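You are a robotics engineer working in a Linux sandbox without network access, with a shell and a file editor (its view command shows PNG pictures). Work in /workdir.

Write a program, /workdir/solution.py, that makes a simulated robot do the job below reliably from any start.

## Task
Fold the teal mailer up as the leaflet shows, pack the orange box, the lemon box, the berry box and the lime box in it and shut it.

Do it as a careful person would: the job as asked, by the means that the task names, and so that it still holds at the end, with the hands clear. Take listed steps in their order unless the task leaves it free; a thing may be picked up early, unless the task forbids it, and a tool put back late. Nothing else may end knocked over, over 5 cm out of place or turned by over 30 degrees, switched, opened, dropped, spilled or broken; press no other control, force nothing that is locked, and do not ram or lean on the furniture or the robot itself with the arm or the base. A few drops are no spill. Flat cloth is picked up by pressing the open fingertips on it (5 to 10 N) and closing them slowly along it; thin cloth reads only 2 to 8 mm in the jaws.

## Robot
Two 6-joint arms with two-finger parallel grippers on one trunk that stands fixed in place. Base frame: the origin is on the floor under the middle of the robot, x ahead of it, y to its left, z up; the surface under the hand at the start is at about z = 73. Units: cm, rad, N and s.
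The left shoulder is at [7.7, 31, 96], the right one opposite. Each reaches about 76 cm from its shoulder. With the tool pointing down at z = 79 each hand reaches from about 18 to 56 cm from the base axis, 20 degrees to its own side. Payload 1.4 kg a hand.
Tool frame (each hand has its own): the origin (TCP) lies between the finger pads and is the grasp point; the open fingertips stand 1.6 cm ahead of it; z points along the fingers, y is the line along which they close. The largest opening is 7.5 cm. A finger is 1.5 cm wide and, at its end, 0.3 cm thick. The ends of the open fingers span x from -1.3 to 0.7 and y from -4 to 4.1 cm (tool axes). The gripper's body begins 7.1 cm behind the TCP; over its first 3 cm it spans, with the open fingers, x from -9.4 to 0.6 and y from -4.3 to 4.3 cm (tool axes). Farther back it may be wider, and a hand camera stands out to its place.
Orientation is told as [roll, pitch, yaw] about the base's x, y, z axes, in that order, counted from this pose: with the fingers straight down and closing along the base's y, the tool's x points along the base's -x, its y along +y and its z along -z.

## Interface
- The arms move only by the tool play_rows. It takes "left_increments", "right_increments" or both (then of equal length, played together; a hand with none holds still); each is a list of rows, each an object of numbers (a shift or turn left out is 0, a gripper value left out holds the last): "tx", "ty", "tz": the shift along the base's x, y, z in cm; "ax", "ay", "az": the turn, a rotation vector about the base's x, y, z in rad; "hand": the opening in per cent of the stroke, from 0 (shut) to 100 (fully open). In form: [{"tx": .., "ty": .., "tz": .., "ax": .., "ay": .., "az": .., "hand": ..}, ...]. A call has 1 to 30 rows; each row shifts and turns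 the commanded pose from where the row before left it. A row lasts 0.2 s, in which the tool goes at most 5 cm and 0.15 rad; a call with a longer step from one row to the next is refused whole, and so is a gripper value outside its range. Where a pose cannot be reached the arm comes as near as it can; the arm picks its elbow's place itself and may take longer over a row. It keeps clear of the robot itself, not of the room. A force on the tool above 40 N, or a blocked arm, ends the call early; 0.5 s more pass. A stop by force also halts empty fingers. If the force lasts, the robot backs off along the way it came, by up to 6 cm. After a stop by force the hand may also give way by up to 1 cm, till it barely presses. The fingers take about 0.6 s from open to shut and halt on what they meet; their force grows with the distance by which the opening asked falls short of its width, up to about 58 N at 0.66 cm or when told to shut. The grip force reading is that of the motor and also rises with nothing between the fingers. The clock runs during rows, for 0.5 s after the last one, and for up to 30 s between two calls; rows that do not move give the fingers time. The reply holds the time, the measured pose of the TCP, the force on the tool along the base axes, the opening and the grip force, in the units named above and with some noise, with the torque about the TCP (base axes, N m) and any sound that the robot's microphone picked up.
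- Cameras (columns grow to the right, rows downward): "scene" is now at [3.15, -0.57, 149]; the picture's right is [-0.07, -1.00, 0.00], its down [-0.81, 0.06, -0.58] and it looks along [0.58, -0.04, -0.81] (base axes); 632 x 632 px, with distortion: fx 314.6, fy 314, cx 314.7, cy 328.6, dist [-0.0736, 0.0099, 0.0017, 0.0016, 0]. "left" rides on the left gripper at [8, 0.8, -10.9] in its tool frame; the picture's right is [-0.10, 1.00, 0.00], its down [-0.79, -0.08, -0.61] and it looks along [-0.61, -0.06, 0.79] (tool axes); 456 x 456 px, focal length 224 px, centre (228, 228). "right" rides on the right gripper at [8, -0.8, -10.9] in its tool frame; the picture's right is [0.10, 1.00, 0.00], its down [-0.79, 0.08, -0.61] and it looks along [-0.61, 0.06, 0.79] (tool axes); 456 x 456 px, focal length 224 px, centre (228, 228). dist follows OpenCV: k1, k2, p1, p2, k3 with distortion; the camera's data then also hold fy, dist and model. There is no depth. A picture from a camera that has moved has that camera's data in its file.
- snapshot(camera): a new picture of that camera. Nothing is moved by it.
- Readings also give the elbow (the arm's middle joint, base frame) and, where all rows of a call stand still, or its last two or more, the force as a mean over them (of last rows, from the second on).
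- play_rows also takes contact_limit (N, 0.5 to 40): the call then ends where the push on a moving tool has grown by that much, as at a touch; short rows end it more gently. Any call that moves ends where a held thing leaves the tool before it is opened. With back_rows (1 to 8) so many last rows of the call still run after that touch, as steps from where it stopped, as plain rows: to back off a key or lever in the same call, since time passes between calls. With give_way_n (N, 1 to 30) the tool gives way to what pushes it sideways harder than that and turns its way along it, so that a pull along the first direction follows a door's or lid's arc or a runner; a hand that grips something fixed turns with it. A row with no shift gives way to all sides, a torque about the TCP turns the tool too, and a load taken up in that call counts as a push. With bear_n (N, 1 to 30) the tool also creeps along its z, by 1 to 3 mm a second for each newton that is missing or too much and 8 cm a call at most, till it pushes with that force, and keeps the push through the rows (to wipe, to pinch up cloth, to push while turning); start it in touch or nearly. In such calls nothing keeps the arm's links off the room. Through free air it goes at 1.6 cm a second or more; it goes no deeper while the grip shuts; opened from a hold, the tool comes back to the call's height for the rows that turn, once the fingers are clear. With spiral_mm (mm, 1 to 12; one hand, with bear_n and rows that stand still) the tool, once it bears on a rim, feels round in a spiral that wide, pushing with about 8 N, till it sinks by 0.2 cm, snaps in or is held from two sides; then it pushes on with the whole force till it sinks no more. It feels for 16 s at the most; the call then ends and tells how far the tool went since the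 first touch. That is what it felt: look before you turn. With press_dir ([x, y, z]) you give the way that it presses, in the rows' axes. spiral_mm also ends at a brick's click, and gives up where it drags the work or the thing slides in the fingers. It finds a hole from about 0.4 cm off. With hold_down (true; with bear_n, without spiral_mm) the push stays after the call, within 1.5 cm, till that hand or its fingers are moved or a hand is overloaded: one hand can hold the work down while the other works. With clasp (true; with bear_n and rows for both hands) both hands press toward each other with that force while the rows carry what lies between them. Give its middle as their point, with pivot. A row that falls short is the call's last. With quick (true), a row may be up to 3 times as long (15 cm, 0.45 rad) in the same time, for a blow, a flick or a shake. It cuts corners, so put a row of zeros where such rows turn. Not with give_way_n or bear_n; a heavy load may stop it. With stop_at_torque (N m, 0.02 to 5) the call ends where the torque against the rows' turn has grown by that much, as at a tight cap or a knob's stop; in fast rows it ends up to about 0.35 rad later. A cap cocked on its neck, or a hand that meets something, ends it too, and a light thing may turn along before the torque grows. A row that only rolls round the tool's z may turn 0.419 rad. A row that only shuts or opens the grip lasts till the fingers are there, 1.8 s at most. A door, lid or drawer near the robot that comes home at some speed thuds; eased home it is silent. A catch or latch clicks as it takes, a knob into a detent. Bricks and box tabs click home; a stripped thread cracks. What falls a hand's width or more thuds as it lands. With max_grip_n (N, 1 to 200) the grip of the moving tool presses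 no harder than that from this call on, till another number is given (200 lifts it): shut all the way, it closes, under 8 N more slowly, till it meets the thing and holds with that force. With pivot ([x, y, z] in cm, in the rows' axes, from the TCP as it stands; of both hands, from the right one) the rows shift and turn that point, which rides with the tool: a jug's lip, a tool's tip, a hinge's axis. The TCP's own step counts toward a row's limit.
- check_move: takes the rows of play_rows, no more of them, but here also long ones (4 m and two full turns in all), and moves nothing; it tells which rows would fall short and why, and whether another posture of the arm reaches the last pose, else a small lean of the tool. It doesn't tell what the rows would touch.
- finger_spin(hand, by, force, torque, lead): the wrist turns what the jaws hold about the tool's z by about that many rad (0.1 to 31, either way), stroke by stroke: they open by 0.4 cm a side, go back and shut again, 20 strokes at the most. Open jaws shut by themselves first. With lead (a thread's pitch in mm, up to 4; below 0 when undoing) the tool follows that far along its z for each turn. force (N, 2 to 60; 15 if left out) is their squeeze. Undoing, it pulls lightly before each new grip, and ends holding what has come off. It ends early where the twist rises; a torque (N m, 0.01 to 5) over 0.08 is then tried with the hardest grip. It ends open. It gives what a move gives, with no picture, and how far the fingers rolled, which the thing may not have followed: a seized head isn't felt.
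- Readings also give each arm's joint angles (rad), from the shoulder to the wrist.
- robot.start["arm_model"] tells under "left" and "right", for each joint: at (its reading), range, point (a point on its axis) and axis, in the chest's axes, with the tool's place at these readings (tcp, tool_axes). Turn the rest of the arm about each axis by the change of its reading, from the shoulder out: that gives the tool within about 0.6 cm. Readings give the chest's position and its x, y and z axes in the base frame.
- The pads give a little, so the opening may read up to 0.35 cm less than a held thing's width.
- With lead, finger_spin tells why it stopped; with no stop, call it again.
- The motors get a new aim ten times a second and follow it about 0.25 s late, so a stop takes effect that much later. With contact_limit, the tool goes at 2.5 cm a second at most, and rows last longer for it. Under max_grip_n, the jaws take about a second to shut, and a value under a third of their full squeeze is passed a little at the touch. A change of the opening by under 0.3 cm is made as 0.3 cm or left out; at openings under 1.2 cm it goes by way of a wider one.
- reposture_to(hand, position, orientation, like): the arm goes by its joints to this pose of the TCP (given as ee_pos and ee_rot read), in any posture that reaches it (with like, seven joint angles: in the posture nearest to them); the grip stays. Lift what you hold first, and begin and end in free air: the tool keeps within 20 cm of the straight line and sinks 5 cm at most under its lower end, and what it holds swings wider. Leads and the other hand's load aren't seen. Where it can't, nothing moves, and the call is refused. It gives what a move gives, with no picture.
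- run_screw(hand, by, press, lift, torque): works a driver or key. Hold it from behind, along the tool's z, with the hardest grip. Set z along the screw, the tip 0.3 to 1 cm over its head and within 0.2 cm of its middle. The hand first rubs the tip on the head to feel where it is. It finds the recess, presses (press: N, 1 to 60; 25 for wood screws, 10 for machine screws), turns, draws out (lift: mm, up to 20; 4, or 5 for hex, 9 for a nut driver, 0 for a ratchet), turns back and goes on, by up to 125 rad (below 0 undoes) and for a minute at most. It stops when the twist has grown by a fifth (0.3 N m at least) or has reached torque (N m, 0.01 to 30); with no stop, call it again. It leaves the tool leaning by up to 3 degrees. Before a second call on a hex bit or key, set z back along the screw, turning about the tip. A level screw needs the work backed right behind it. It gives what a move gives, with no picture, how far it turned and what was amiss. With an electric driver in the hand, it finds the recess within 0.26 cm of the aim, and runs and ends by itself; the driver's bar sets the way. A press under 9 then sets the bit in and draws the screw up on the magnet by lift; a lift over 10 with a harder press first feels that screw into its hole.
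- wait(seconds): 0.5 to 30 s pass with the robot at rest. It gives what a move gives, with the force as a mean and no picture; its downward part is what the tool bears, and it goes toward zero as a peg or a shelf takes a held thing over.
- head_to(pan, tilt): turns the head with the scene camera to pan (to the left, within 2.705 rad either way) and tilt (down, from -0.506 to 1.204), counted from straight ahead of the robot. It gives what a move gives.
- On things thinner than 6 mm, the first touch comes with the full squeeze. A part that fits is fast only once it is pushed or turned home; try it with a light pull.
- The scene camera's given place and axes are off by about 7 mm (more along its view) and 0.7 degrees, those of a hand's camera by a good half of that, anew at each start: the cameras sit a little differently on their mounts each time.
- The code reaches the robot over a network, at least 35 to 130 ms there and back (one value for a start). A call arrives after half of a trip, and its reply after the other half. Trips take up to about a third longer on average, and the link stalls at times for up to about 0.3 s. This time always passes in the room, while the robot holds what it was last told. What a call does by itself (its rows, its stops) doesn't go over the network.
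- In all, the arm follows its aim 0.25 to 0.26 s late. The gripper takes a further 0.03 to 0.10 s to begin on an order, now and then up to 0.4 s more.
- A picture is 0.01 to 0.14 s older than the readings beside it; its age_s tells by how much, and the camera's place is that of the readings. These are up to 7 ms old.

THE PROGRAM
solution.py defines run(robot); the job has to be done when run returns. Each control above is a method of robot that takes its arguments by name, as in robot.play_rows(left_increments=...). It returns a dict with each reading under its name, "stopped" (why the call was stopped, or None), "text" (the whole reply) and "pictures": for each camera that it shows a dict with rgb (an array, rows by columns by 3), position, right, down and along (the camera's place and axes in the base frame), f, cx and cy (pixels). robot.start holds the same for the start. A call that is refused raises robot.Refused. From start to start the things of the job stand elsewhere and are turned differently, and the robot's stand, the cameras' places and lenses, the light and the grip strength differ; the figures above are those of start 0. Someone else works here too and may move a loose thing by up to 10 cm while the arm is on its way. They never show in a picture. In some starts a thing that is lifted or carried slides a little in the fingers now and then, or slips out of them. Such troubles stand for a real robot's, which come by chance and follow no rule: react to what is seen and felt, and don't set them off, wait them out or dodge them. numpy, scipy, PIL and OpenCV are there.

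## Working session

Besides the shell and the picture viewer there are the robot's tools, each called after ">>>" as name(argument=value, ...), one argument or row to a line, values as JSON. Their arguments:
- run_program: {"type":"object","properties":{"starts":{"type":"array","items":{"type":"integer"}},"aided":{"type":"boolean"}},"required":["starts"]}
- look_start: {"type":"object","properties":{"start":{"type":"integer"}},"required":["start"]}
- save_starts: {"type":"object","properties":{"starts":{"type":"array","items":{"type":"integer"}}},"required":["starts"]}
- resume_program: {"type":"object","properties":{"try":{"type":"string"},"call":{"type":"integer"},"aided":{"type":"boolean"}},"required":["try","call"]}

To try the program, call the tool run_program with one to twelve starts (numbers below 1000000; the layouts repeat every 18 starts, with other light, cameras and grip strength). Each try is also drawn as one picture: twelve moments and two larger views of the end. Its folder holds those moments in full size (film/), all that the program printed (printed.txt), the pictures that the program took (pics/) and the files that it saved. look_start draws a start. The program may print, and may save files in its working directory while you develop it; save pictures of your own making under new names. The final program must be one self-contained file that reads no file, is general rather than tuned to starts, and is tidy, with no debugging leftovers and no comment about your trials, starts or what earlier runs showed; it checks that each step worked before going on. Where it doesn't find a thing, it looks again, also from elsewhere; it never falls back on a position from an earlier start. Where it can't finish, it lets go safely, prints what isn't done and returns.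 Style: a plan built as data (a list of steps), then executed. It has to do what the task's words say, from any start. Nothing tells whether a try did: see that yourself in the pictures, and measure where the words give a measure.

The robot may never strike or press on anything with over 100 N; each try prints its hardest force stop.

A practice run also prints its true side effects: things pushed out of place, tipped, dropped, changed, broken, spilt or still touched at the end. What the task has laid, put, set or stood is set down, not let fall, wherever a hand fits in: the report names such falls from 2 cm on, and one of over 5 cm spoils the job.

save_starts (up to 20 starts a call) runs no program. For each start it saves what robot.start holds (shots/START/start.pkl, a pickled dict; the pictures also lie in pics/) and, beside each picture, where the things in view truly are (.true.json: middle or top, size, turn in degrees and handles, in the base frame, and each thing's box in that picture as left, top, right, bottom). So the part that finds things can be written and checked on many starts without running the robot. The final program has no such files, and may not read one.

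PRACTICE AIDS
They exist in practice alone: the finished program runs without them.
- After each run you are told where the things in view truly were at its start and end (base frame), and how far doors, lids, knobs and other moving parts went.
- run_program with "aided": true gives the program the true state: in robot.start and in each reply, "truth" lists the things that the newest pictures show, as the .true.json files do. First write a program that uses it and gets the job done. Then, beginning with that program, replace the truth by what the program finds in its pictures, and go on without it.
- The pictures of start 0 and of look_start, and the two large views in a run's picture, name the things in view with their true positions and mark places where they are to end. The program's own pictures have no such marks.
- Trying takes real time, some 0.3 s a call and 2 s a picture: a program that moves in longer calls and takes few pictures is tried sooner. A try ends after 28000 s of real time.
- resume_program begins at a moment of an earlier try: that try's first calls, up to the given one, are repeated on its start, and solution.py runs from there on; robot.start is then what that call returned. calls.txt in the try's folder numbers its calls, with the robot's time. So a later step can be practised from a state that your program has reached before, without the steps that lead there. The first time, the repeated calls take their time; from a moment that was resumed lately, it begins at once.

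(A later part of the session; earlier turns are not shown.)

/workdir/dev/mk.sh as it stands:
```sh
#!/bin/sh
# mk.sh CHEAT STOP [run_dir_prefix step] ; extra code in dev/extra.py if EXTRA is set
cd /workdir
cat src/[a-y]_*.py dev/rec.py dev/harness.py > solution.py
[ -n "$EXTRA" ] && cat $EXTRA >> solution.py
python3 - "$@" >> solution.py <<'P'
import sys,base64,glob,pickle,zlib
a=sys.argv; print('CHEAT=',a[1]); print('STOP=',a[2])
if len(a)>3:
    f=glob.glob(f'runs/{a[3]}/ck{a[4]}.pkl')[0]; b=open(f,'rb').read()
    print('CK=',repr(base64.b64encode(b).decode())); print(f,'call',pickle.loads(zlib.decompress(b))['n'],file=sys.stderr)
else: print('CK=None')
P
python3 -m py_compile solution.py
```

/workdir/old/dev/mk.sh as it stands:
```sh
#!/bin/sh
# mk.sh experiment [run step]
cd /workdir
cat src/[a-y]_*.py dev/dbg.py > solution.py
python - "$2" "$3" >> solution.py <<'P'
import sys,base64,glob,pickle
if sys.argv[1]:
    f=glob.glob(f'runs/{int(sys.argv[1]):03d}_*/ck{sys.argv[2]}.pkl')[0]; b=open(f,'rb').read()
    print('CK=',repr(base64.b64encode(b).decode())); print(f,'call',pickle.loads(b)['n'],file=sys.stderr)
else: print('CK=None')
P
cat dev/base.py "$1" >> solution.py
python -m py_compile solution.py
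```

>>> run_program(
  starts=[19,21,22,24,25,26],
  aided=true,
)

```text
start 19: the program ran to its end; ended at 1461 s after 789 calls; force stops 0; side effects: none; picture: runs/129_start19/film.png
truly, at the start (base frame, cm): teal mailer middle [48.8, 7.8, 73.1], turned -94.0 degrees; orange box middle [56.3, 28.3, 73.9], turned -66.0 degrees; teal mailer inside top [49.2, 7.7, 73.2], turned -94.0 degrees; lemon box middle [61.4, -24.0, 73.9], turned -153.0 degrees; berry box middle [65.8, 12.9, 74.1], turned -151.0 degrees; lime box middle [50.9, -29.8, 73.9], turned -26.0 degrees; teal mailer front wall middle [41.5, 8.3, 73.1], turned to -0.0 degrees (shut 90.0, open 0.0); teal mailer left front ear middle [42.4, 18.4, 73.1], turned to -0.0 degrees (shut 90.0, open 0.0); teal mailer right front ear middle [40.9, -1.8, 73.1], turned to -0.0 degrees (shut 90.0, open 0.0); cracked liner middle [54.5, -49.0, 81.7], turned 90.0 degrees; teal mailer left outer wall middle [49.6, 18.5, 73.1], turned to 0.0 degrees (shut 90.0, open 0.0); teal mailer left wall top middle [49.8, 21.3, 73.1], turned to 0.0 degrees (shut 90.0, open 0.0); flask cup middle [52.5, -65.0, 89.6], turned -90.0 degrees; teal mailer left inner wall middle [50.0, 23.9, 73.1], turned to 0.0 degrees (shut 90.0, open 0.0); teal mailer right outer wall middle [48.1, -3.0, 73.1], turned to -0.0 degrees (shut 90.0, open 0.0); teal mailer right wall top middle [47.9, -5.7, 73.1], turned to -0.0 degrees (shut 90.0, open 0.0)
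truly, at the end (base frame, cm): teal mailer middle [41.0, 2.3, 73.1], turned -87.0 degrees; orange box middle [37.2, 31.2, 73.9], turned 1.0 degrees; teal mailer inside top [41.4, 2.3, 73.2], turned -87.0 degrees; lemon box middle [46.2, -28.4, 73.9], turned -154.0 degrees; berry box middle [47.9, 32.1, 73.9], turned 180.0 degrees; lime box middle [50.1, -32.2, 73.9], turned -3.0 degrees; cracked liner middle [54.5, -49.0, 81.7], turned 90.0 degrees; flask cup middle [52.5, -65.0, 89.6], turned -90.0 degrees; mill crank middle [54.0, 50.3, 76.1], turned -90.0 degrees; teal mailer left lid wing middle [45.6, 11.8, 83.0], turned to 0.1 degrees (shut 90.0, open 0.0); flask casing middle [52.5, -65.0, 80.5], turned -90.0 degrees; teal mailer left wall top middle [40.6, 10.4, 78.1], turned to 93.7 degrees (shut 90.0, open 0.0); teal mailer right lid wing middle [46.4, -6.7, 83.0], turned to 0.4 degrees (shut 90.0, open 0.0); teal mailer left outer wall middle [40.6, 10.6, 75.6], turned to 89.5 degrees (shut 90.0, open 0.0); domed thumb nut middle [60.0, 47.0, 75.0], turned 90.0 degrees; teal mailer left inner wall middle [40.6, 10.1, 75.6], turned to 85.5 degrees (shut 90.0, open 0.0)
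truly, parts that move: teal mailer front wall turns from 90 (shut) to 0 (open) degrees: -0 at the start, -0 to 147.2 on the way, 89.3 at the end; teal mailer left front ear turns from 90 (shut) to 0 (open) degrees: -0 at the start, -23.2 to 149.2 on the way, 89.4 at the end; teal mailer right front ear turns from 90 (shut) to 0 (open) degrees: -0 at the start, -23.2 to 148.6 on the way, 89.4 at the end; teal mailer left outer wall turns from 90 (shut) to 0 (open) degrees: 0 at the start, -1.7 to 90.5 on the way, 89.5 at the end; teal mailer left wall top turns from 90 (shut) to 0 (open) degrees: 0 at the start, -0.8 to 101.9 on the way, 93.7 at the end; teal mailer left inner wall turns from 90 (shut) to 0 (open) degrees: 0 at the start, -0.2 to 108.5 on the way, 85.5 at the end; teal mailer right outer wall turns from 90 (shut) to 0 (open) degrees: -0 at the start, -0.5 to 90.5 on the way, 89.4 at the end; teal mailer right wall top turns from 90 (shut) to 0 (open) degrees: -0 at the start, -1.3 to 98.9 on the way, 89.8 at the end
lift the right side's edge: a move was cut short: stopped in row 4 (right hand): the held thing left the tool; the commanded pose is now the measured one
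lift the left side's edge: a move was cut short: stopped in row 4 (left hand): the held thing left the tool; the commanded pose is now the measured one
FAILED 15 could not move the boxes aside
c 789 cpu 207 {'survey': 2, 'park': 16, 'slide first': 2, 'lift_edge front': 6, 'slide upright': 3, 'crease_front': 2, 'crease_ears right': 2, 'lift_edge right inner': 2, 'lift_edge left inner': 3}

start 21: the program ran to its end; ended at 812 s after 393 calls; force stops 2, the hardest at 40 N; side effects: none; picture: runs/129_start21/film.png
truly, at the start (base frame, cm): teal mailer middle [43.3, -1.9, 73.1], turned -56.0 degrees; orange box middle [56.4, 30.5, 73.9], turned -11.0 degrees; teal mailer inside top [43.6, -1.7, 73.2], turned -56.0 degrees; lemon box middle [47.3, -26.7, 73.9], turned -168.0 degrees; berry box middle [69.2, 22.3, 73.9], turned 143.0 degrees; lime box middle [60.7, -21.5, 73.9], turned -82.0 degrees; teal mailer left inner wall middle [34.2, 11.5, 73.1], turned to -0.0 degrees (shut 90.0, open 0.0); teal mailer left wall top middle [35.7, 9.3, 73.1], turned to -0.0 degrees (shut 90.0, open 0.0); teal mailer left outer wall middle [37.2, 7.1, 73.1], turned to -0.0 degrees (shut 90.0, open 0.0); teal mailer left back ear middle [43.6, 10.6, 73.1], turned to 0.0 degrees (shut 90.0, open 0.0); teal mailer left front ear middle [31.6, 2.5, 73.1], turned to -0.0 degrees (shut 90.0, open 0.0); teal mailer left lid wing middle [50.4, 14.1, 73.1], turned to 0.0 degrees (shut 90.0, open 0.0); teal mailer back wall middle [49.4, 2.3, 73.1], turned to -0.0 degrees (shut 90.0, open 0.0); teal mailer front wall middle [37.2, -6.0, 73.1], turned to 0.0 degrees (shut 90.0, open 0.0); teal mailer lid middle [55.4, 6.3, 73.1], turned to -0.0 degrees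 (shut 90.0, open 0.0); flask cup middle [52.5, -60.0, 89.6], turned -90.0 degrees
truly, at the end (base frame, cm): teal mailer middle [41.8, 1.9, 73.1], turned -90.0 degrees; orange box middle [56.4, 30.5, 73.9], turned -11.0 degrees; teal mailer inside top [42.2, 1.9, 73.2], turned -90.0 degrees; lemon box middle [47.3, -26.7, 73.9], turned -168.0 degrees; berry box middle [38.3, 30.9, 73.9], turned -180.0 degrees; lime box middle [49.6, -33.7, 73.9], turned 180.0 degrees; flask cup middle [52.5, -60.0, 89.6], turned -90.0 degrees; cracked liner middle [54.5, -44.0, 81.7], turned 90.0 degrees; flask casing middle [52.5, -60.0, 80.5], turned -90.0 degrees; teal mailer left inner wall middle [41.8, 18.1, 73.1], turned to 0.1 degrees (shut 90.0, open 0.0); mill crank middle [54.0, 55.3, 76.1], turned -90.0 degrees; teal mailer left front ear middle [35.8, 12.0, 75.2], turned to -8.1 degrees (shut 90.0, open 0.0); teal mailer left wall top middle [41.8, 15.4, 73.1], turned to -0.1 degrees (shut 90.0, open 0.0); ring burr middle [48.5, 63.5, 74.3], turned -120.0 degrees; teal mailer right inner wall middle [41.7, -14.3, 73.1], turned to 0.0 degrees (shut 90.0, open 0.0); teal mailer left lid wing middle [49.3, 11.1, 82.7], turned to 0.1 degrees (shut 90.0, open 0.0)
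truly, parts that move: teal mailer left inner wall turns from 90 (shut) to 0 (open) degrees: -0 at the start, -0 to 0.8 on the way, 0.1 at the end; teal mailer left wall top turns from 90 (shut) to 0 (open) degrees: -0 at the start, -0.8 to 0.3 on the way, -0.1 at the end; teal mailer left outer wall turns from 90 (shut) to 0 (open) degrees: -0 at the start, -0.1 to 0.4 on the way, 0 at the end; teal mailer left back ear turns from 90 (shut) to 0 (open) degrees: 0 at the start, -6.4 to 0.1 on the way, -1 at the end; teal mailer left front ear turns from 90 (shut) to 0 (open) degrees: -0 at the start, -20 to 0.3 on the way, -8.1 at the end; teal mailer left lid wing turns from 90 (shut) to 0 (open) degrees: 0 at the start, -0.3 to 0.1 on the way, 0.1 at the end; teal mailer back wall turns from 90 (shut) to 0 (open) degrees: -0 at the start, -0.1 to 143 on the way, 74.3 at the end; teal mailer front wall turns from 90 (shut) to 0 (open) degrees: 0 at the start, 0 to 146.1 on the way, 69.8 at the end
slide the mailer to its place: a move was cut short: stopped in row 12 (left hand): the force on the tool passed its limit at 40 N (the readings are from after the stop); the commanded pose is now the measured one
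lift the front wall's edge: a move was cut short: stopped in row 3 (right hand): the force on the tool passed its limit at 40 N (the readings are from after the stop); the commanded pose is now the measured one
FAILED 10 could not fold the right ears in
c 393 cpu 129 {'survey': 2, 'park': 2, 'slide first': 3, 'lift_edge front': 3, 'slide upright': 3, 'crease_front': 2, 'crease_ears right': 4}

start 22: the program ran to its end; ended at 1520 s after 824 calls; force stops 4, the hardest at 44 N; side effects: none; picture: runs/129_start22/film.png
truly, at the start (base frame, cm): teal mailer middle [41.3, -4.6, 73.1], turned -123.0 degrees; orange box middle [55.4, 28.7, 73.9], turned 22.0 degrees; teal mailer inside top [41.6, -4.9, 73.2], turned -123.0 degrees; lemon box middle [58.5, -27.0, 73.9], turned -8.0 degrees; berry box middle [67.8, 20.0, 73.9], turned -137.0 degrees; lime box middle [64.4, -16.7, 74.0], turned -178.0 degrees; flask cup middle [52.5, -60.0, 89.6], turned -90.0 degrees; flask casing middle [52.5, -60.0, 80.5], turned -90.0 degrees; cracked liner middle [54.5, -44.0, 81.7], turned 90.0 degrees; ring burr middle [48.5, 63.5, 74.3], turned -120.0 degrees; mill crank middle [54.0, 55.3, 76.1], turned -90.0 degrees; domed thumb nut middle [60.0, 52.0, 75.0], turned 90.0 degrees; tray middle [51.5, -84.0, 74.5], turned -90.0 degrees; teal mailer right inner wall middle [32.4, -18.2, 73.1], turned to -0.0 degrees (shut 90.0, open 0.0); parts board middle [60.0, 55.0, 74.1], turned -90.0 degrees; setting wheel middle [60.0, 58.3, 74.4], turned 90.0 degrees
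truly, at the end (base frame, cm): teal mailer middle [42.1, 2.2, 73.1], turned -84.0 degrees; orange box middle [55.4, 28.7, 73.9], turned 22.0 degrees; teal mailer inside top [42.5, 2.2, 73.2], turned -84.0 degrees; lemon box middle [58.5, -27.0, 73.9], turned -8.0 degrees; berry box middle [37.5, 30.6, 73.9], turned 178.0 degrees; lime box middle [36.0, -28.1, 73.9], turned 179.0 degrees; flask cup middle [52.5, -60.0, 89.6], turned -90.0 degrees; cracked liner middle [54.5, -44.0, 81.7], turned 90.0 degrees; teal mailer left inner wall middle [40.4, 18.3, 74.0], turned to -0.1 degrees (shut 90.0, open 0.0); flask casing middle [52.5, -60.0, 80.5], turned -90.0 degrees; teal mailer left lid wing middle [46.9, 12.0, 83.0], turned to 0.1 degrees (shut 90.0, open 0.0); teal mailer left wall top middle [40.7, 15.6, 73.7], turned to -0.5 degrees (shut 90.0, open 0.0); mill crank middle [54.0, 55.3, 76.1], turned -90.0 degrees; teal mailer left front ear middle [37.8, 10.5, 75.7], turned to 71.0 degrees (shut 90.0, open 0.0); teal mailer left outer wall middle [41.0, 12.9, 73.4], turned to 6.7 degrees (shut 90.0, open 0.0); teal mailer left back ear middle [44.3, 11.0, 75.6], turned to 75.8 degrees (shut 90.0, open 0.0)
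truly, parts that move: teal mailer right inner wall turns from 90 (shut) to 0 (open) degrees: -0 at the start, -0.1 to 130.6 on the way, 63.1 at the end; teal mailer right wall top turns from 90 (shut) to 0 (open) degrees: -0 at the start, -3.2 to 60 on the way, 17.9 at the end; teal mailer right back ear turns from 90 (shut) to 0 (open) degrees: 0 at the start, -7.5 to 143.3 on the way, 83.5 at the end; teal mailer right outer wall turns from 90 (shut) to 0 (open) degrees: -0 at the start, -0.2 to 91.2 on the way, 40.5 at the end; teal mailer right lid wing turns from 90 (shut) to 0 (open) degrees: 0 at the start, -20.2 to 43 on the way, 0.8 at the end; teal mailer left front ear turns from 90 (shut) to 0 (open) degrees: -0 at the start, -2.2 to 155 on the way, 71 at the end; teal mailer front wall turns from 90 (shut) to 0 (open) degrees: -0 at the start, -0 to 136.4 on the way, 79.7 at the end; teal mailer left outer wall turns from 90 (shut) to 0 (open) degrees: -0 at the start, -2.4 to 19.4 on the way, 6.7 at the end
roll the right side over and latch it: a move was cut short: stopped in row 4 (left hand): the force on the tool passed its limit at 40 N (the readings are from after the stop); the commanded pose is now the measured one
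FAILED 13 could not roll the right side over and latch it
c 824 cpu 174 {'survey': 2, 'park': 2, 'slide first': 2, 'lift_edge front': 2, 'slide upright': 5, 'lift_edge right inner': 2, 'right_walls': 5, 'latch_side right': 5}

start 24: the program ran to its end; ended at 1701 s after 908 calls; force stops 3, the hardest at 40 N; side effects: none; picture: runs/129_start24/film.png
truly, at the start (base frame, cm): teal mailer middle [33.7, -12.1, 73.1], turned -125.0 degrees; orange box middle [38.4, 22.9, 73.9], turned 16.0 degrees; teal mailer inside top [34.0, -12.3, 73.2], turned -125.0 degrees; lemon box middle [35.7, -34.9, 73.9], turned 110.0 degrees; berry box middle [59.0, 20.3, 73.9], turned 101.0 degrees; lime box middle [51.1, -29.2, 74.1], turned 41.0 degrees; teal mailer right back ear middle [33.8, -24.6, 73.1], turned to 0.0 degrees (shut 90.0, open 0.0); teal mailer right outer wall middle [27.5, -21.0, 73.1], turned to 0.0 degrees (shut 90.0, open 0.0); teal mailer back wall middle [39.7, -16.4, 73.1], turned to -0.0 degrees (shut 90.0, open 0.0); teal mailer right wall top middle [25.9, -23.2, 73.1], turned to -0.0 degrees (shut 90.0, open 0.0); teal mailer right lid wing middle [40.5, -28.2, 73.1], turned to 0.0 degrees (shut 90.0, open 0.0); teal mailer right inner wall middle [24.4, -25.4, 73.1], turned to -0.0 degrees (shut 90.0, open 0.0); teal mailer lid middle [45.7, -20.5, 73.1], turned to -0.0 degrees (shut 90.0, open 0.0); teal mailer right front ear middle [21.9, -16.3, 73.1], turned to 0.0 degrees (shut 90.0, open 0.0); teal mailer left front ear middle [33.6, 0.3, 73.1], turned to -0.0 degrees (shut 90.0, open 0.0); teal mailer front wall middle [27.6, -7.9, 73.1], turned to 0.0 degrees (shut 90.0, open 0.0)
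truly, at the end (base frame, cm): teal mailer middle [42.9, -0.5, 73.1], turned -92.0 degrees; orange box middle [37.9, 27.3, 73.9], turned 0.0 degrees; teal mailer inside top [43.3, -0.6, 73.2], turned -92.0 degrees; lemon box middle [35.7, -34.9, 73.9], turned 110.0 degrees; berry box middle [53.7, 22.1, 73.9], turned -180.0 degrees; lime box middle [46.3, -36.0, 73.9], turned 0.0 degrees; cracked liner middle [39.5, -49.0, 81.7], turned 90.0 degrees; flask cup middle [37.5, -65.0, 89.6], turned -90.0 degrees; mill crank middle [39.0, 50.3, 76.1], turned -90.0 degrees; domed thumb nut middle [45.0, 47.0, 75.0], turned 90.0 degrees; ring burr middle [33.5, 58.5, 74.3], turned -120.0 degrees; flask casing middle [37.5, -65.0, 80.5], turned -90.0 degrees; parts board middle [45.0, 50.0, 74.1], turned -90.0 degrees; setting wheel middle [45.0, 53.3, 74.4], turned 90.0 degrees; cone burr middle [51.0, 47.0, 75.1], turned 90.0 degrees; teal mailer left inner wall middle [43.4, 15.6, 73.8], turned to -0.0 degrees (shut 90.0, open 0.0)
truly, parts that move: teal mailer right back ear turns from 90 (shut) to 0 (open) degrees: 0 at the start, -7.5 to 144.4 on the way, 85.3 at the end; teal mailer right outer wall turns from 90 (shut) to 0 (open) degrees: 0 at the start, -0.7 to 90.5 on the way, 51.7 at the end; teal mailer back wall turns from 90 (shut) to 0 (open) degrees: -0 at the start, -0.3 to 144.2 on the way, 81.6 at the end; teal mailer right wall top turns from 90 (shut) to 0 (open) degrees: -0 at the start, -2.3 to 57.2 on the way, 10.9 at the end; teal mailer right lid wing turns from 90 (shut) to 0 (open) degrees: 0 at the start, -19.9 to 38 on the way, 1.2 at the end; teal mailer right inner wall turns from 90 (shut) to 0 (open) degrees: -0 at the start, -0 to 126.7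 on the way, 62.2 at the end; teal mailer lid turns from 90 (shut) to 0 (open) degrees: -0 at the start, -1.9 to 7.3 on the way, 0.1 at the end; teal mailer right front ear turns from 90 (shut) to 0 (open) degrees: 0 at the start, -18.6 to 149.4 on the way, 88.3 at the end
roll the right side over and latch it: a move was cut short: stopped in row 1 (left hand): the force on the tool passed its limit at 40 N (the readings are from after the stop); the commanded pose is now the measured one
roll the right side over and latch it: a move was cut short: stopped in row 7 (left hand): the force on the tool passed its limit at 40 N (the readings are from after the stop); the commanded pose is now the measured one
roll the right side over and latch it: a move was cut short: stopped in row 7 (left hand): the force on the tool passed its limit at 40 N (the readings are from after the stop); the commanded pose is now the measured one
FAILED 13 could not roll the right side over and latch it
c 908 cpu 188 {'survey': 2, 'park': 3, 'slide first': 3, 'lift_edge front': 3, 'lift_edge right wing': 2, 'slide upright': 6, 'crease_front': 2, 'lift_edge right inner': 2, 'right_walls': 5, 'latch_side right': 5}

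start 25: the program ran to its end; ended at 1399 s after 727 calls; force stops 1, the hardest at 40 N; side effects: none; picture: runs/129_start25/film.png
truly, at the start (base frame, cm): teal mailer middle [36.0, -8.8, 73.1], turned -61.0 degrees; orange box middle [50.0, 10.5, 74.0], turned 128.0 degrees; teal mailer inside top [36.3, -8.6, 73.2], turned -61.0 degrees; lemon box middle [37.3, -39.4, 73.9], turned -88.0 degrees; berry box middle [36.0, 17.2, 73.9], turned -20.0 degrees; lime box middle [51.9, -27.5, 73.9], turned 174.0 degrees; teal mailer left wall top middle [29.4, 3.0, 73.1], turned to 0.0 degrees (shut 90.0, open 0.0); teal mailer left inner wall middle [28.2, 5.4, 73.1], turned to 0.0 degrees (shut 90.0, open 0.0); teal mailer left back ear middle [37.4, 3.5, 73.1], turned to 0.0 degrees (shut 90.0, open 0.0); teal mailer left outer wall middle [30.8, 0.6, 73.1], turned to 0.0 degrees (shut 90.0, open 0.0); teal mailer right front ear middle [34.5, -21.2, 73.1], turned to -0.0 degrees (shut 90.0, open 0.0); teal mailer right inner wall middle [43.8, -23.0, 73.1], turned to -0.0 degrees (shut 90.0, open 0.0); teal mailer right wall top middle [42.5, -20.7, 73.1], turned to -0.0 degrees (shut 90.0, open 0.0); teal mailer right outer wall middle [41.2, -18.3, 73.1], turned to -0.0 degrees (shut 90.0, open 0.0); teal mailer left lid wing middle [44.5, 6.5, 73.1], turned to 0.0 degrees (shut 90.0, open 0.0); teal mailer left front ear middle [24.7, -3.4, 73.1], turned to -0.0 degrees (shut 90.0, open 0.0)
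truly, at the end (base frame, cm): cracked liner middle [44.5, -54.0, 81.7], turned 90.0 degrees; mill crank middle [44.0, 45.3, 76.1], turned -90.0 degrees; ring burr middle [38.5, 53.5, 74.3], turned -120.0 degrees; domed thumb nut middle [50.0, 42.0, 75.0], turned 90.0 degrees; flask cup middle [42.5, -70.0, 89.6], turned -90.0 degrees; setting wheel middle [50.0, 48.3, 74.4], turned 90.0 degrees; parts board middle [50.0, 45.0, 74.1], turned -90.0 degrees; mill spindle middle [56.0, 48.5, 80.0], turned 90.0 degrees; cone burr middle [56.0, 42.0, 75.1], turned 90.0 degrees; teal mailer right wall top middle [41.3, -12.9, 78.1], turned to 92.5 degrees (shut 90.0, open 0.0); flask casing middle [42.5, -70.0, 80.5], turned -90.0 degrees; teal mailer right outer wall middle [41.3, -13.1, 75.6], turned to 89.5 degrees (shut 90.0, open 0.0); teal mailer right inner wall middle [41.3, -12.6, 75.6], turned to 86.7 degrees (shut 90.0, open 0.0); mill body middle [52.0, 65.0, 76.5], turned -90.0 degrees; teal mailer front wall middle [35.3, -5.5, 75.6], turned to 89.0 degrees (shut 90.0, open 0.0); teal mailer lid middle [40.2, -4.9, 77.9], turned to 91.0 degrees (shut 90.0, open 0.0)
truly, parts that move: teal mailer left wall top turns from 90 (shut) to 0 (open) degrees: 0 at the start, -0.5 to 102.2 on the way, 92.8 at the end; teal mailer left inner wall turns from 90 (shut) to 0 (open) degrees: 0 at the start, 0 to 106.8 on the way, 86.3 at the end; teal mailer left back ear turns from 90 (shut) to 0 (open) degrees: 0 at the start, -11.8 to 141.1 on the way, 89.4 at the end; teal mailer left outer wall turns from 90 (shut) to 0 (open) degrees: 0 at the start, -1.1 to 90.5 on the way, 89.5 at the end; teal mailer right front ear turns from 90 (shut) to 0 (open) degrees: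 -0 at the start, -23.4 to 147.4 on the way, 89.4 at the end; teal mailer right inner wall turns from 90 (shut) to 0 (open) degrees: -0 at the start, -0.2 to 108.3 on the way, 86.7 at the end; teal mailer right wall top turns from 90 (shut) to 0 (open) degrees: -0 at the start, -0.1 to 102.3 on the way, 92.5 at the end; teal mailer right outer wall turns from 90 (shut) to 0 (open) degrees: -0 at the start, -0.2 to 90.5 on the way, 89.5 at the end
lift the right wing's edge: a move was cut short: stopped in row 5 (right hand): the force on the tool passed its limit at 40 N (the readings are from after the stop); the commanded pose is now the measured one
DONE 26
c 727 cpu 173 {'survey': 2, 'park': 3, 'lift_edge front': 2, 'lift_edge right wing': 2, 'slide upright': 3, 'crease_front': 2}

start 26: the program ran to its end; ended at 1526 s after 846 calls; force stops 0; side effects: none; picture: runs/129_start26/film.png
truly, at the start (base frame, cm): teal mailer middle [36.9, 8.8, 73.1], turned -57.0 degrees; orange box middle [42.0, 25.7, 74.1], turned -125.0 degrees; teal mailer inside top [37.2, 9.0, 73.2], turned -57.0 degrees; lemon box middle [47.0, -19.9, 73.9], turned -121.0 degrees; berry box middle [53.1, 21.5, 74.1], turned -150.0 degrees; lime box middle [59.1, -20.2, 73.9], turned 76.0 degrees; flask cup middle [42.5, -60.0, 89.6], turned -90.0 degrees; cracked liner middle [44.5, -44.0, 81.7], turned 90.0 degrees; teal mailer left wall top middle [29.6, 20.2, 73.1], turned to 0.0 degrees (shut 90.0, open 0.0); teal mailer left outer wall middle [31.1, 17.9, 73.1], turned to 0.0 degrees (shut 90.0, open 0.0); teal mailer left inner wall middle [28.2, 22.5, 73.1], turned to 0.0 degrees (shut 90.0, open 0.0); teal mailer left back ear middle [37.5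, 21.3, 73.1], turned to 0.1 degrees (shut 90.0, open 0.0); flask casing middle [42.5, -60.0, 80.5], turned -90.0 degrees; teal mailer left front ear middle [25.3, 13.5, 73.1], turned to -0.0 degrees (shut 90.0, open 0.0); teal mailer left lid wing middle [44.4, 24.6, 73.1], turned to -0.0 degrees (shut 90.0, open 0.0); teal mailer back wall middle [43.1, 12.8, 73.1], turned to -0.0 degrees (shut 90.0, open 0.0)
truly, at the end (base frame, cm): teal mailer middle [41.7, 2.7, 73.1], turned -88.0 degrees; orange box middle [37.1, 30.7, 73.9], turned -180.0 degrees; teal mailer inside top [42.1, 2.7, 73.2], turned -88.0 degrees; lemon box middle [37.4, -27.0, 73.9], turned -180.0 degrees; berry box middle [36.9, 37.3, 73.9], turned -180.0 degrees; lime box middle [38.0, -33.7, 73.9], turned 0.0 degrees; cracked liner middle [44.5, -44.0, 81.7], turned 90.0 degrees; flask cup middle [42.5, -60.0, 89.6], turned -90.0 degrees; flask casing middle [42.5, -60.0, 80.5], turned -90.0 degrees; mill crank middle [44.0, 55.3, 76.1], turned -90.0 degrees; domed thumb nut middle [50.0, 52.0, 75.0], turned 90.0 degrees; ring burr middle [38.5, 63.5, 74.3], turned -120.0 degrees; teal mailer left wall top middle [41.3, 14.1, 77.3], turned to 30.9 degrees (shut 90.0, open 0.0); parts board middle [50.0, 55.0, 74.1], turned -90.0 degrees; teal mailer left lid wing middle [46.4, 12.1, 83.0], turned to 0.2 degrees (shut 90.0, open 0.0); teal mailer left inner wall middle [41.4, 11.8, 78.2], turned to 81.3 degrees (shut 90.0, open 0.0)
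truly, parts that move: teal mailer left wall top turns from 90 (shut) to 0 (open) degrees: 0 at the start, -1 to 61.1 on the way, 30.9 at the end; teal mailer left outer wall turns from 90 (shut) to 0 (open) degrees: 0 at the start, -1.5 to 90.5 on the way, 51.9 at the end; teal mailer left inner wall turns from 90 (shut) to 0 (open) degrees: 0 at the start, 0 to 139.8 on the way, 81.3 at the end; teal mailer left back ear turns from 90 (shut) to 0 (open) degrees: 0.1 at the start, -10.3 to 140.5 on the way, 86.5 at the end; teal mailer left front ear turns from 90 (shut) to 0 (open) degrees: -0 at the start, -14 to 152.3 on the way, 89.2 at the end; teal mailer left lid wing turns from 90 (shut) to 0 (open) degrees: -0 at the start, -0 to 0.4 on the way, 0.2 at the end; teal mailer back wall turns from 90 (shut) to 0 (open) degrees: -0 at the start, -0.2 to 145.5 on the way, 89.3 at the end; teal mailer front wall turns from 90 (shut) to 0 (open) degrees: -0 at the start, -0 to 144.4 on the way, 90.9 at the end
lift the right side's edge: a move was cut short: stopped in row 4 (right hand): the held thing left the tool; the commanded pose is now the measured one
lift the left side's edge: a move was cut short: stopped in row 4 (left hand): the held thing left the tool; the commanded pose is now the measured one
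FAILED 14 could not roll the left side over and latch it
c 846 cpu 173 {'survey': 2, 'park': 4, 'slide first': 2, 'lift_edge front': 4, 'lift_edge right wing': 2, 'slide upright': 4, 'crease_front': 2, 'lift_edge right inner': 2, 'lift_edge left inner': 2, 'latch_side left': 5}
```

```bash
cd /workdir; cat dev/sum.py; for s in 22 24 26; do echo "#### $s"; awk '/^== 13/{p=1} p' runs/129_start$s/log.txt | cut -c1-260 | head -60; done
```

```text
import sys,glob,re
# sum.py run : one line per start
for d in sorted(glob.glob(f'/workdir/runs/{sys.argv[1]}*'),key=lambda d:int(d.split('start')[1])):
    try: L=open(d+'/log.txt').read()
    except OSError: print(d,'no log'); continue
    out=[]
    for blk in re.split(r'^== ',L,flags=re.M)[1:]:
        k=blk.split()[0]; acts=re.findall(r'^\[c\d+ t\d+\] (\S+)',blk,flags=re.M)
        s=''.join({'slide':'s','park':'p','lift_edge':'L','right_walls':'W','survey':'v'}.get(a,'x') for a in acts)
        if s not in('x','v',''): out.append(f"{k}:{s}{'!'*blk.count('!!')}")
    P=open(d+'/printed.txt').read().strip().split('\n')
    print(d.split('_start')[1],' '.join(out),'|',' '.join(p for p in P if p.startswith(('FAILED','DONE','Stopped')) or 'Error' in p)[:110],re.findall(r't(\d+)\]',L)[-1:])
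#### 22
== 13 c303
[c303 t635] lift_edge right inner
  o7.46 z-0.36 a0  o6.77 z-0.42 a0  o6.57 z-0.48 a10  o6.47 z-0.38 a18  o5.51 z-0.52 a25  o7.49 z0.29 a7     -> front=80 back=84 lid=-0 tuck=1 lbe=74 lw=-1 rbe=83 rr=5 ri=5 rw=1 x=40.6 y=2.5 yaw=-82 ERR 
[c320 t669] lift_edge right inner
  o7.46 z-0.39 a7  o6.63 z-0.41 a7  o6.57 z-0.82 a17  o6.27 z-0.52 a26  o5.91 z-0.45 a36  o7.49 z0.22 a18     -> tuck=-1 lw=-3 rbe=86 rr=9 ri=9 rw=-4 ERR rr+8 ri-8 rw-4
[c338 t702] right_walls
     -> front=83 back=86 lbe=78 rw=-2 ERR rr+8 ri-8
[c366 t754] latch_side right
     STOP 392 stopped in row 7 (right hand): the arm was blocked; the comm ([40.56, -6.35, 74.54], [1.1, 0.8, 0.8], 0.59)
     STOP 394 stopped in row 4 (left hand): the force on the tool passed i ([40.52, -6.06, 74.73], [0.0, -0.4, -0.8], 2.41)
     !! c395 a move was cut short: stopped in row 4 (left hand): the forc 
     -> front=72 back=84 lfe=71 lbe=80 rfe=92 rbe=88 ro=50 rr=82 ri=82 rw=3 yaw=-85 ERR lbe+4 rfe+4 rr+51 ri+7 x+0.4
[c403 t821] slide upright
     -> back=82 tuck=3 lw=0 rfe=90 rbe=81 x=41.2 y=1.8 yaw=-90 ERR rr+50 ri+7
[c416 t839] right_walls
     -> front=81 back=85 rbe=83 rw=2 ERR rr+49 ri+6
[c446 t890] latch_side right
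     STOP 464 stopped in row 7 (right hand): the arm was blocked; the comm ([39.93, -5.3, 74.67], [1.6, 0.6, 2.0], 4.39)
     left-tool 473 stopped in row 6 (right hand):
     STOP 475 stopped in row 4 (right hand): the arm was blocked (hand on  ([38.86, -6.53, 74.39], [0.9, 0.9, -0.1], 4.09)
     left-tool 495 stopped in row 1 (right hand):
     -> front=79 back=82 tuck=-1 lfe=65 lo=4 lr=2 li=3 rfe=85 ro=50 rr=43 ri=43 rw=0 x=40.5 y=-0.1 yaw=-100 ERR lfe-6 rr+35 ri-27
[c503 t987] slide upright
     -> lid=-1 tuck=3 lfe=67 rfe=87 rr=41 ri=41 x=41.3 y=2.2 yaw=-90 ERR lfe-4 rr+33 ri-29
[c517 t1008] right_walls
     -> front=82 back=86 lfe=69 lbe=76 lw=1 rr=39 ri=39 rw=-2 ERR rr+30 ri-31
[c547 t1060] latch_side right
     left-tool 561 stopped in row 7 (right hand):
     left-tool 596 stopped in row 4 (right hand):
     -> front=80 back=83 lbe=81 lw=-1 rfe=83 rbe=79 ro=49 rr=35 ri=35 x=42.0 y=4.1 ERR lbe+5 rr+27 ri-26
[c606 t1154] slide upright
     -> x=41.7 y=2.0 yaw=-89 ERR lbe+6 rr+26 ri-26
[c622 t1174] right_walls
     -> front=81 back=86 lfe=72 lbe=77 lw=2 rw=0 ERR rr+25 ri-27
[c650 t1223] latch_side right
     left-tool 664 stopped in row 3 (right hand):
     left-tool 667 stopped in row 4 (right hand):
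     left-tool 685 stopped in row 2 (right hand):
     left-tool 696 stopped in row 1 (right hand):
     left-tool 705 stopped in row 5 (right hand):
     -> front=67 back=83 tuck=4 lfe=75 lbe=81 ro=49 rr=31 ri=33 x=42.6 y=4.2 ERR lbe+5 rfe+8 rr+19 ri-15
[c715 t1330] slide upright
     -> lw=-2 rfe=82 rbe=78 rr=29 ri=31 rw=-3 x=41.9 y=2.0 yaw=-90 ERR lfe+4 rfe+5 rbe-7 rr+18 ri-17 rw-4
[c729 t1348] right_walls
     -> front=78 back=86 tuck=2 lfe=78 lbe=77 lw=0 rfe=76 ERR lfe+6 rfe-13 rbe-6 rr+17 ri-18 rw-4
[c757 t1398] latch_side right
     STOP 785 stopped in row 6 (right hand): the force on the tool passed  ([42.07, -5.15, 79.08], [-1.3, -1.4, 3.3], 0.0)
     STOP 794 stopped in row 5 (right hand): the force on the tool passed  ([42.51, -4.91, 79.04], [0.7, 0.5, 2.1], 0.0)
     STOP 803 stopped in row 5 (right hand): the force on the tool passed  ([42.99, -4.57, 79.05], [-0.8, 0.6, 3.7], 0.26)
     STOP 812 stopped in row 7 (right hand): the arm was blocked; the comm ([43.7, -3.27, 78.77], [-0.1, 0.7, 2.3], 0.0)
     -> front=81 lid=-1 lfe=72 lbe=75 lw=-2 rfe=83 rbe=81 ro=40 rr=40 ri=42 rw=-1 x=43.4 y=2.5 yaw=-84 ERR rfe-5 rr+22 ri-21
FAILED 13 could not roll the right side over and latch it
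#### 24
== 13 c398
[c398 t823] lift_edge right inner
  o7.50 z-0.40 a0  o6.61 z-0.42 a0  o6.55 z-0.53 a8  o6.24 z-0.55 a15  o5.02 z-0.74 a30  o7.50 z0.19 a8     -> front=84 back=85 lbe=88 lw=0 rfe=90 rbe=88 rr=2 ri=2 x=41.2 y=-0.3 ERR ri-7
[c414 t855] lift_edge right inner
  o7.50 z-0.39 a8  o6.64 z-0.41 a8  o6.57 z-0.58 a18  o6.24 z-0.54 a27  o5.44 z-0.55 a35  o7.46 z0.20 a17     -> lr=2 li=2 rbe=85 rr=8 ri=8 ERR rr+6 ri-9
[c432 t887] right_walls
     -> front=87 back=87 tuck=0 lfe=86 lbe=91 lw=1 rw=-0 ERR lbe+7 rr+6 ri-9
[c460 t938] latch_side right
     -> front=85 lid=-3 tuck=3 lfe=91 rbe=80 ro=51 rr=56 ri=56 rw=2 ERR lbe+7 rr+24 ri-18 y+0.3
[c514 t1033] right_walls
     -> front=88 back=87 lbe=89 lw=2 rfe=88 rr=53 ri=53 rw=-0 ERR lfe+4 lbe+5 rr+21 ri-22
[c542 t1086] latch_side right
     STOP 589 stopped in row 1 (left hand): the force on the tool passed i ([39.91, 1.44, 75.4], [1.0, -0.9, 1.9], 0.0)
     !! c589 a move was cut short: stopped in row 1 (left hand): the forc 
     -> front=80 back=84 lfe=84 lo=4 lr=4 li=4 rbe=78 ro=50 rr=45 ri=45 x=40.5 y=-1.5 yaw=-100 ERR lr+5 li+4 rbe-7 rr+34 ri-27 x+0.4 yaw+1.0
[c597 t1179] slide upright
     -> back=81 tuck=4 lfe=88 lw=2 rw=-2 x=42.0 y=-1.0 yaw=-90 ERR lr+5 li+4 rr+33 ri-28
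[c610 t1197] right_walls
     -> front=86 back=87 lo=0 lr=6 li=6 rfe=81 rbe=80 yaw=-86 ERR lo-5 lr+7 li+6 rfe-7 rr+32 ri-29
[c639 t1249] latch_side right
     left-tool 666 stopped in row 7 (right hand):
     STOP 676 stopped in row 7 (right hand): the arm was blocked; the comm ([42.41, -7.24, 76.39], [0.7, -0.8, 1.4], 4.64)
     STOP 685 stopped in row 7 (right hand): the arm was blocked; the comm ([42.08, -7.61, 76.45], [-0.4, 1.1, 0.6], 4.62)
     STOP 688 stopped in row 7 (left hand): the force on the tool passed i ([38.28, -9.02, 83.53], [-1.3, -0.8, 0.3], 4.37)
     !! c689 a move was cut short: stopped in row 7 (left hand): the forc 
     -> front=83 back=85 tuck=3 lr=8 li=8 lw=-1 ro=50 rr=45 ri=45 x=41.3 y=-1.6 yaw=-99 ERR lr+8 li+8 rfe-7 rbe-5 rr+35 ri-28 x+0.3
[c697 t1349] slide upright
     -> back=84 lw=1 rfe=82 x=42.5 y=-1.1 yaw=-90 ERR lo-8 lr+8 li+8 rfe-6 rr+35 ri-28 x+0.3
[c712 t1369] right_walls
     -> front=87 back=87 lid=-3 tuck=1 lbe=86 rr=43 ri=43 rw=-2 yaw=-88 ERR lo-6 lr+9 li+8 rfe-7 rr+33 ri-30 y+0.3
[c741 t1421] latch_side right
     STOP 771 stopped in row 7 (right hand): the arm was blocked; the comm ([42.24, -7.16, 76.3], [0.6, 0.7, 1.1], 4.51)
     STOP 780 stopped in row 7 (right hand): the arm was blocked; the comm ([42.06, -7.15, 76.38], [0.2, -0.5, 1.0], 4.49)
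     STOP 789 stopped in row 7 (right hand): the arm was blocked (hand on  ([41.8, -7.16, 76.22], [-0.3, 1.0, 1.2], 4.49)
     STOP 792 stopped in row 7 (left hand): the force on the tool passed i ([38.47, -8.89, 82.92], [-2.0, -0.7, 0.0], 4.41)
     !! c793 a move was cut short: stopped in row 7 (left hand): the forc 
     -> front=79 back=85 lfe=89 lbe=90 ro=50 rr=43 ri=43 rw=3 x=41.9 y=-1.4 yaw=-100 ERR lr+9 li+8 rfe-5 rbe-4 rr+33 ri-31 x+0.4 yaw+1.2
[c801 t1523] slide upright
     -> front=73 back=83 tuck=3 lfe=87 rfe=80 rw=6 x=42.3 y=-1.1 yaw=-89 ERR lo-8 lr+9 li+8 rfe-8 rr+33 ri-31 rw+5 x+0.4
[c817 t1544] right_walls
     -> front=93 back=86 lfe=91 lbe=88 lw=2 rr=45 ri=45 rw=-0 ERR lfe+5 lo-6 lr+9 li+7 rfe-9 rr+35 ri-30
[c847 t1596] latch_side right
     left-tool 862 stopped in row 7 (right hand):
     left-tool 897 stopped in row 6 (right hand):
     -> front=91 back=83 lbe=90 ro=50 rr=36 ri=36 rw=2 x=43.0 y=0.1 yaw=-91 ERR lo-6 lr+9 li+7 rfe-9 rr+25 ri-26 y+0.3
FAILED 13 could not roll the right side over and latch it
#### 26
== 13 c410
[c410 t817] lift_edge right inner
  o7.50 z-0.43 a0  o6.89 z-0.47 a-0  o6.60 z-0.64 a9  o6.27 z-0.54 a15     left-tool 420 stopped in row 4 (right hand):
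     !! c420 a move was cut short: stopped in row 4 (right hand): the hel 
     -> front=82 back=84 lbe=87 rfe=88 rr=2 ri=3 x=41.3 y=2.8 ERR lbe+4 li-5
[c427 t848] lift_edge right inner
  o7.49 z-0.37 a5  o6.77 z-0.47 a5  o6.52 z-0.55 a14  o6.17 z-0.53 a21  o5.21 z-0.59 a30  o7.50 z0.07 a12     -> lo=4 lw=-1 rr=4 ri=5 y=3.3 ERR lbe+4 lo+4 li-5 rr+5 ri-7
[c443 t879] right_walls
     -> front=87 back=87 tuck=-1 rbe=83 ERR lbe+4 li-6 rr+5 ri-7
[c472 t928] latch_side right
     heard 500 click
     -> front=91 back=89 tuck=1 lfe=85 lr=-1 li=-4 rbe=92 ro=85 rr=87 ri=87 ERR lfe-4 lbe+5 li-4 ro-5 rr-5
== 14 c508
[c508 t990] lift_edge left inner
  o7.47 z-0.24 a0  o6.68 z-0.30 a0  o6.47 z-0.59 a9  o6.18 z-0.35 a15     left-tool 520 stopped in row 4 (left hand): 
     !! c520 a move was cut short: stopped in row 4 (left hand): the held 
     -> tuck=4 lfe=90 lbe=84 lr=-0 li=-0 rbe=90 ro=90 rr=90 ri=90 ERR li-6
[c527 t1019] lift_edge left inner
  o7.46 z-0.30 a6  o6.71 z-0.28 a6  o6.62 z-0.62 a18  o6.02 z-0.42 a27  o4.93 z-0.52 a32  o7.46 z0.18 a14     -> lfe=87 lbe=80 lr=5 li=5 lw=2 rw=-2 y=2.4 ERR lr+6 li-9
[c545 t1051] latch_side left
     STOP 573 stopped in row 7 (left hand): the arm was blocked; the comma ([41.03, 10.85, 74.37], [0.0, -0.8, -0.8], 0.6)
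     STOP 582 stopped in row 7 (left hand): the arm was blocked; the comma ([40.87, 11.0, 74.31], [1.1, -0.4, 0.0], 0.63)
     STOP 591 stopped in row 7 (left hand): the arm was blocked; the comma ([41.22, 11.04, 74.43], [0.7, -0.3, 0.9], 0.6)
     -> front=93 lbe=84 lo=52 lr=56 li=56 ERR lr+24 li-25
[c610 t1154] latch_side left
     STOP 630 stopped in row 7 (left hand): the arm was blocked; the comma ([41.24, 11.24, 74.34], [0.5, -0.4, 0.3], 0.6)
     STOP 644 stopped in row 7 (left hand): the arm was blocked; the comma ([41.37, 11.34, 74.43], [1.2, -0.7, 0.3], 0.6)
     -> tuck=2 lfe=90 lbe=87 lo=52 lr=57 li=57 lw=-1 x=42.2 ERR lr+25 li-24
[c663 t1239] latch_side left
     STOP 685 stopped in row 7 (left hand): the arm was blocked; the comma ([41.47, 11.42, 74.38], [1.1, -1.1, 1.1], 0.6)
     STOP 691 stopped in row 7 (left hand): the arm was blocked; the comma ([41.43, 11.48, 74.39], [0.5, -0.9, -0.6], 0.63)
     STOP 700 stopped in row 7 (left hand): the arm was blocked; the comma ([41.57, 11.6, 74.39], [1.0, -0.4, 0.2], 0.6)
     -> lo=52 lr=57 li=57 y=3.3 ERR lr+23 li-25
[c719 t1329] slide upright
     -> lfe=92 rw=3 x=41.7 y=1.9 yaw=-89 ERR lr+23 li-25
[c735 t1349] latch_side left
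     STOP 758 stopped in row 7 (left hand): the arm was blocked; the comma ([40.91, 10.55, 74.38], [1.6, -1.5, 0.7], 0.6)
     -> tuck=3 lo=52 lr=56 li=56 lw=0 rw=1 ERR lr+26 li-26
[c789 t1434] latch_side left
     STOP 819 stopped in row 7 (left hand): the arm was blocked; the comma ([40.88, 10.82, 74.36], [1.5, -0.7, -0.1], 0.63)
     -> tuck=2 lbe=91 lo=52 lr=56 li=56 y=2.5 ERR lbe+5 lr+25 li-25
FAILED 14 could not roll the left side over and latch it
```

```bash
cd /workdir && cat dev/rec.py dev/lab.py dev/show.py dev/peek3.py dev/film.py; ls runs/129_start24 | head -30; grep -n -i "latch\|tab\|slot" notes* NOTES* 2>/dev/null | head
```

```text
import pickle, time, base64
TRUTH={}; BOXT={}; REC=[]
SHORT={'front wall':'front','back wall':'back','lid':'lid','tuck flap':'tuck'}
for _s in SIDES:
    SHORT.update({f'{_s} front ear':f'{_s} front ear',f'{_s} back ear':f'{_s} back ear',f'{_s} outer wall':f'{_s} outer',f'{_s} wall top':f'{_s} rim',f'{_s} inner wall':f'{_s} inner',f'{_s} lid wing':f'{_s} wing'})
def truth_of(reply):
    v={}
    for t in reply.get('truth') or []:
        if t['name']=='teal mailer': v.update(x=t['centre'][0],y=t['centre'][1],yaw=t['yaw'],tilt=t['tilt'])
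        elif t['name'][12:] in SHORT: v[SHORT[t['name'][12:]]]=t['now']
        elif t['name'].endswith(' box'): BOXT[t['name'][:-4]]=(*t['centre'],t['yaw'],t['tilt'])
    return v
def ab(k): return ''.join(w[0] for w in k.split()) if ' ' in k else k
def brief(v): return ' '.join(f'{ab(k)}={x:.{1 if k in "xy" else 0}f}' for k,x in v.items() if abs(x)>=2 or k=='y')
class Counting:
    def __init__(s,robot,n): s.robot,s.n,s.start,s.Refused=robot,n,robot.start,robot.Refused
    def __getattr__(s,k):
        f=getattr(s.robot,k)
        def g(**kw):
            s.n+=1; r=f(**kw); TRUTH.update(truth_of(r)); s.last=r
            if r.get('stopped') and 'left the tool' not in r['stopped']: say('     STOP',s.n,r['text'][r['text'].find('out of reach'):][:170] if 'reach' in r['stopped'] else r['stopped'][:60],*[(r[h+'_ee_pos'],r[h+'_contact_force'],r[h+'_opening']) for h in SIDES if h+'_increments' in kw])
            elif r.get('stopped'): say('     left-tool',s.n,r['stopped'][:30]) if not VERB else say(r['text'])
            if r.get('heard'): say('     heard',s.n,r['heard'])
            return r
        return g
TAG=['']; SEEN=[]; VERB=0
_look=Rig.look
def look(self,camera):
    v=_look(self,camera); p=self.robot.last['pictures'][camera]
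    SEEN.append(list(truth_of(self.robot.last)))
    with open('rec.pkl','ab') as f:
        pickle.dump(dict(tag=TAG[0],n=self.robot.n,camera=camera,pic={k:x for k,x in p.items() if k!='rgb'},png=cv2.imencode('.png',p['rgb'])[1],joints=v.joints,told=v.told,
            position=v.position,axes=v.axes,truth=dict(TRUTH),seen=list(truth_of(self.robot.last)),boxes=dict(BOXT),errors=self.errors,
            tool={h:(a.pose.tip,a.pose.axes,a.opening) for h,a in self.arms.items()}),f)
    return v
Rig.look=look
import pickle,sys,glob,time,json
for _f in sorted(glob.glob('/workdir/src/[a-y]_*.py')): exec(compile(open(_f).read(),_f,'exec'))
def records(run):
    out=[]
    for d in sorted(glob.glob(f'/workdir/runs/{run}*')):
        try: f=open(d+'/rec.pkl','rb')
        except OSError: continue
        while True:
            try: r=pickle.load(f)
            except EOFError: break
            r['run']=d.split('/')[-1]; out.append(r)
    return out
def view_of(r):
    v=View(r['camera'],dict(r['pic'],rgb=cv2.imdecode(r['png'],1))); v.joints,v.told,v.position,v.axes=r['joints'],r['told'],r['position'],r['axes']; return v
def sheet(ims,cols,path='/tmp/g.png'):
    ims=list(ims); ims+=[ims[0]*0]*(-len(ims)%cols)
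    cv2.imwrite(path,np.vstack([np.hstack(ims[i:i+cols]) for i in range(0,len(ims),cols)])[...,::-1])
def overlay(v,m,sc=1):
    im=cv2.resize(v.rgb,None,fx=sc,fy=sc,interpolation=cv2.INTER_CUBIC)
    for O in m.outlines().values():
        D=np.vstack([np.linspace(a,b,8) for a,b in zip(O,np.roll(O,-1,0))])
        if ((D-v.position)@v.axes[:,2]).min()>1: cv2.polylines(im,[np.round(((v.project(D)+.5)*sc-.5)*16).astype(np.int32)],True,(255,0,0),1,cv2.LINE_AA,4)
    return im
def ab(k): return ''.join(w[0] for w in k.split()) if ' ' in k else k
def sees(run):
    for d in sorted(glob.glob(f'/workdir/runs/{run}*')):
        R={r['n']:r for r in records(d.split('/')[-1]) if r['run']==d.split('/')[-1]}
        try: f=open(d+'/see.pkl','rb')
        except OSError: continue
        while True:
            try: s=pickle.load(f)
            except EOFError: break
            s['recs']=[R[n] for n in range(s['n']-2,s['n']+1)]; s['fresh']={k for r in s['recs'] for k in r['seen']}; s['run']=d.split('/')[-1]
            yield s
def errs(m,s,lim=3):
    return ' '.join(f'{ab(k)}{wrap(m[k]-x):+.{2 if k in ("x","y") else 1 if k=="yaw" else 0}f}' for k,x in (s['truth'] or {}).items() if k in s['fresh'] and abs(wrap(m[k]-x))>(0.1 if k in 'xy' else 0.6 if k=='yaw' else lim))
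def state(m): return ' '.join(f'{ab(k)}={x:.0f}' for k,x in m.values.items() if abs(x)>=3 and k not in PLACE)
def crops(views,m,size=400):
    out=[]
    for v in views:
        im=overlay(v,m,3) if m else cv2.resize(v.rgb,None,fx=3,fy=3,interpolation=cv2.INTER_CUBIC)
        P=np.vstack(list((m or M0).outlines().values())); p=v.project(P); c=(p.min(0)+p.max(0))/2*3; h=np.ptp(p,axis=0).max()*1.5+30
        im=cv2.resize(cv2.getRectSubPix(im,(int(2*h),)*2,tuple(c)),(size,size),interpolation=cv2.INTER_AREA)
        out.append(im if v.camera=='scene' else im[::-1,::-1])
    return out
exec(open('/workdir/dev/lab.py').read())
# show.py run n... : refit and overlay
ims=[]; N=list(map(int,sys.argv[2:]))
for s in sees(sys.argv[1]):
    if any(abs(s['n']-n)<=1 for n in N):
        V=[view_of(r) for r in s['recs']]; m=fit_mailer(V,Mailer(s['before']),s['expected'],s.get('fixed',{})); ims+=crops(V,m)
        print(s['n'],s['tag'],state(m),'ERR',errs(m,s),'| fresh',*[f"{ab(k)}={s['truth'][k]:.0f}" for k in s['fresh'] if k in('front','back','lid','tuck')])
sheet([(255*(i/255)**.75).astype(np.uint8) for i in ims],3)
# PEEK=(tag prefix, rows per chunk, cameras, keys); only while PON[0]
_play=Rig.play; PON=[True]
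def play(rig,tracks,holding=False,**o):
    if not PON[0] or not TAG[0].startswith(PEEK[0]): return _play(rig,tracks,holding,**o)
    count=max(map(len,tracks.values())); full={h:[row_at(r,(k+1)/count) for k in range(count)] for h,r in tracks.items()}
    for k in range(0,count,PEEK[1]):
        _play(rig,{h:r[k:k+PEEK[1]] for h,r in full.items()},holding,**o); peek(rig,*tracks)
def peek(rig,*sides):
    t={}; tag=TAG[0]; TAG[0]='peek'
    for c in PEEK[2]: rig.look(c); t.update(truth_of(rig.robot.last))
    TAG[0]=tag; m=gauged(TRUTH); f=lambda v,p=1:','.join(f'{x:.{p}f}' for x in v)
    say('  ',rig.robot.n,*[f"{h[0]} {f(m.local(a.pose.tip))} e{f((a.pose.tip-a.goal.tip)@m.axes)} o{a.opening:.1f} F{f(np.array(rig.reply[h+'_contact_force'])@m.axes,0)}" for h,a in rig.arms.items() if h in sides],brief({k:t[k] for k in PEEK[3] if k in t}))
Rig.play=play
exec(open('/workdir/dev/lab.py').read())
# film.py run camera n0 n1 step [cols size x0 y0 w]
a=sys.argv; R=[r for r in records(a[1]) if r['camera']==a[2] and int(a[3])<=r['n']<=int(a[4])][::int(a[5])]
cols,size,x0,y0,w=map(int,a[6:11]) if len(a)>6 else (5,260,212,210,208) if a[2]=='scene' else (5,260,0,0,456)
ims=[]
for r in R:
    im=cv2.resize(view_of(r).rgb[y0:y0+w,x0:x0+w],(size,size),interpolation=cv2.INTER_CUBIC); im=(255*(im/255)**.7).astype(np.uint8)
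    cv2.putText(im,str(r['n']),(3,14),0,.5,(255,0,0),1); ims.append(im)
sheet(ims,cols)
calls.txt
ck0.pkl
ck1.pkl
ck10.pkl
ck11.pkl
ck12.pkl
ck13.pkl
ck2.pkl
ck3.pkl
ck4.pkl
ck5.pkl
ck6.pkl
ck7.pkl
ck8.pkl
ck9.pkl
ckc0.pkl
ckc102.pkl
ckc124.pkl
ckc137.pkl
ckc154.pkl
ckc16.pkl
ckc171.pkl
ckc187.pkl
ckc204.pkl
ckc238.pkl
ckc250.pkl
ckc272.pkl
ckc284.pkl
ckc306.pkl
ckc33.pkl
```

```bash
cd /workdir && cat dev/peek3.py > /tmp/x.py && cat >> /tmp/x.py <<'E'
PEEK=('latch',40,('scene',),('right outer','right rim','right inner','right front ear','right back ear','front','back','x','y','yaw','tilt'))
ONLY=1
E
EXTRA=/tmp/x.py sh dev/mk.sh 0 14 129_start24 c460; sed -n 455,515p runs/129_start24/calls.txt | cut -c1-150 | head -5
```

```text
455 933.9 s play_rows
456 936.6 s play_rows
457 937.8 s play_rows
458 937.9 s snapshot
459 938.1 s snapshotruns/129_start24/ckc460.pkl call 460
```

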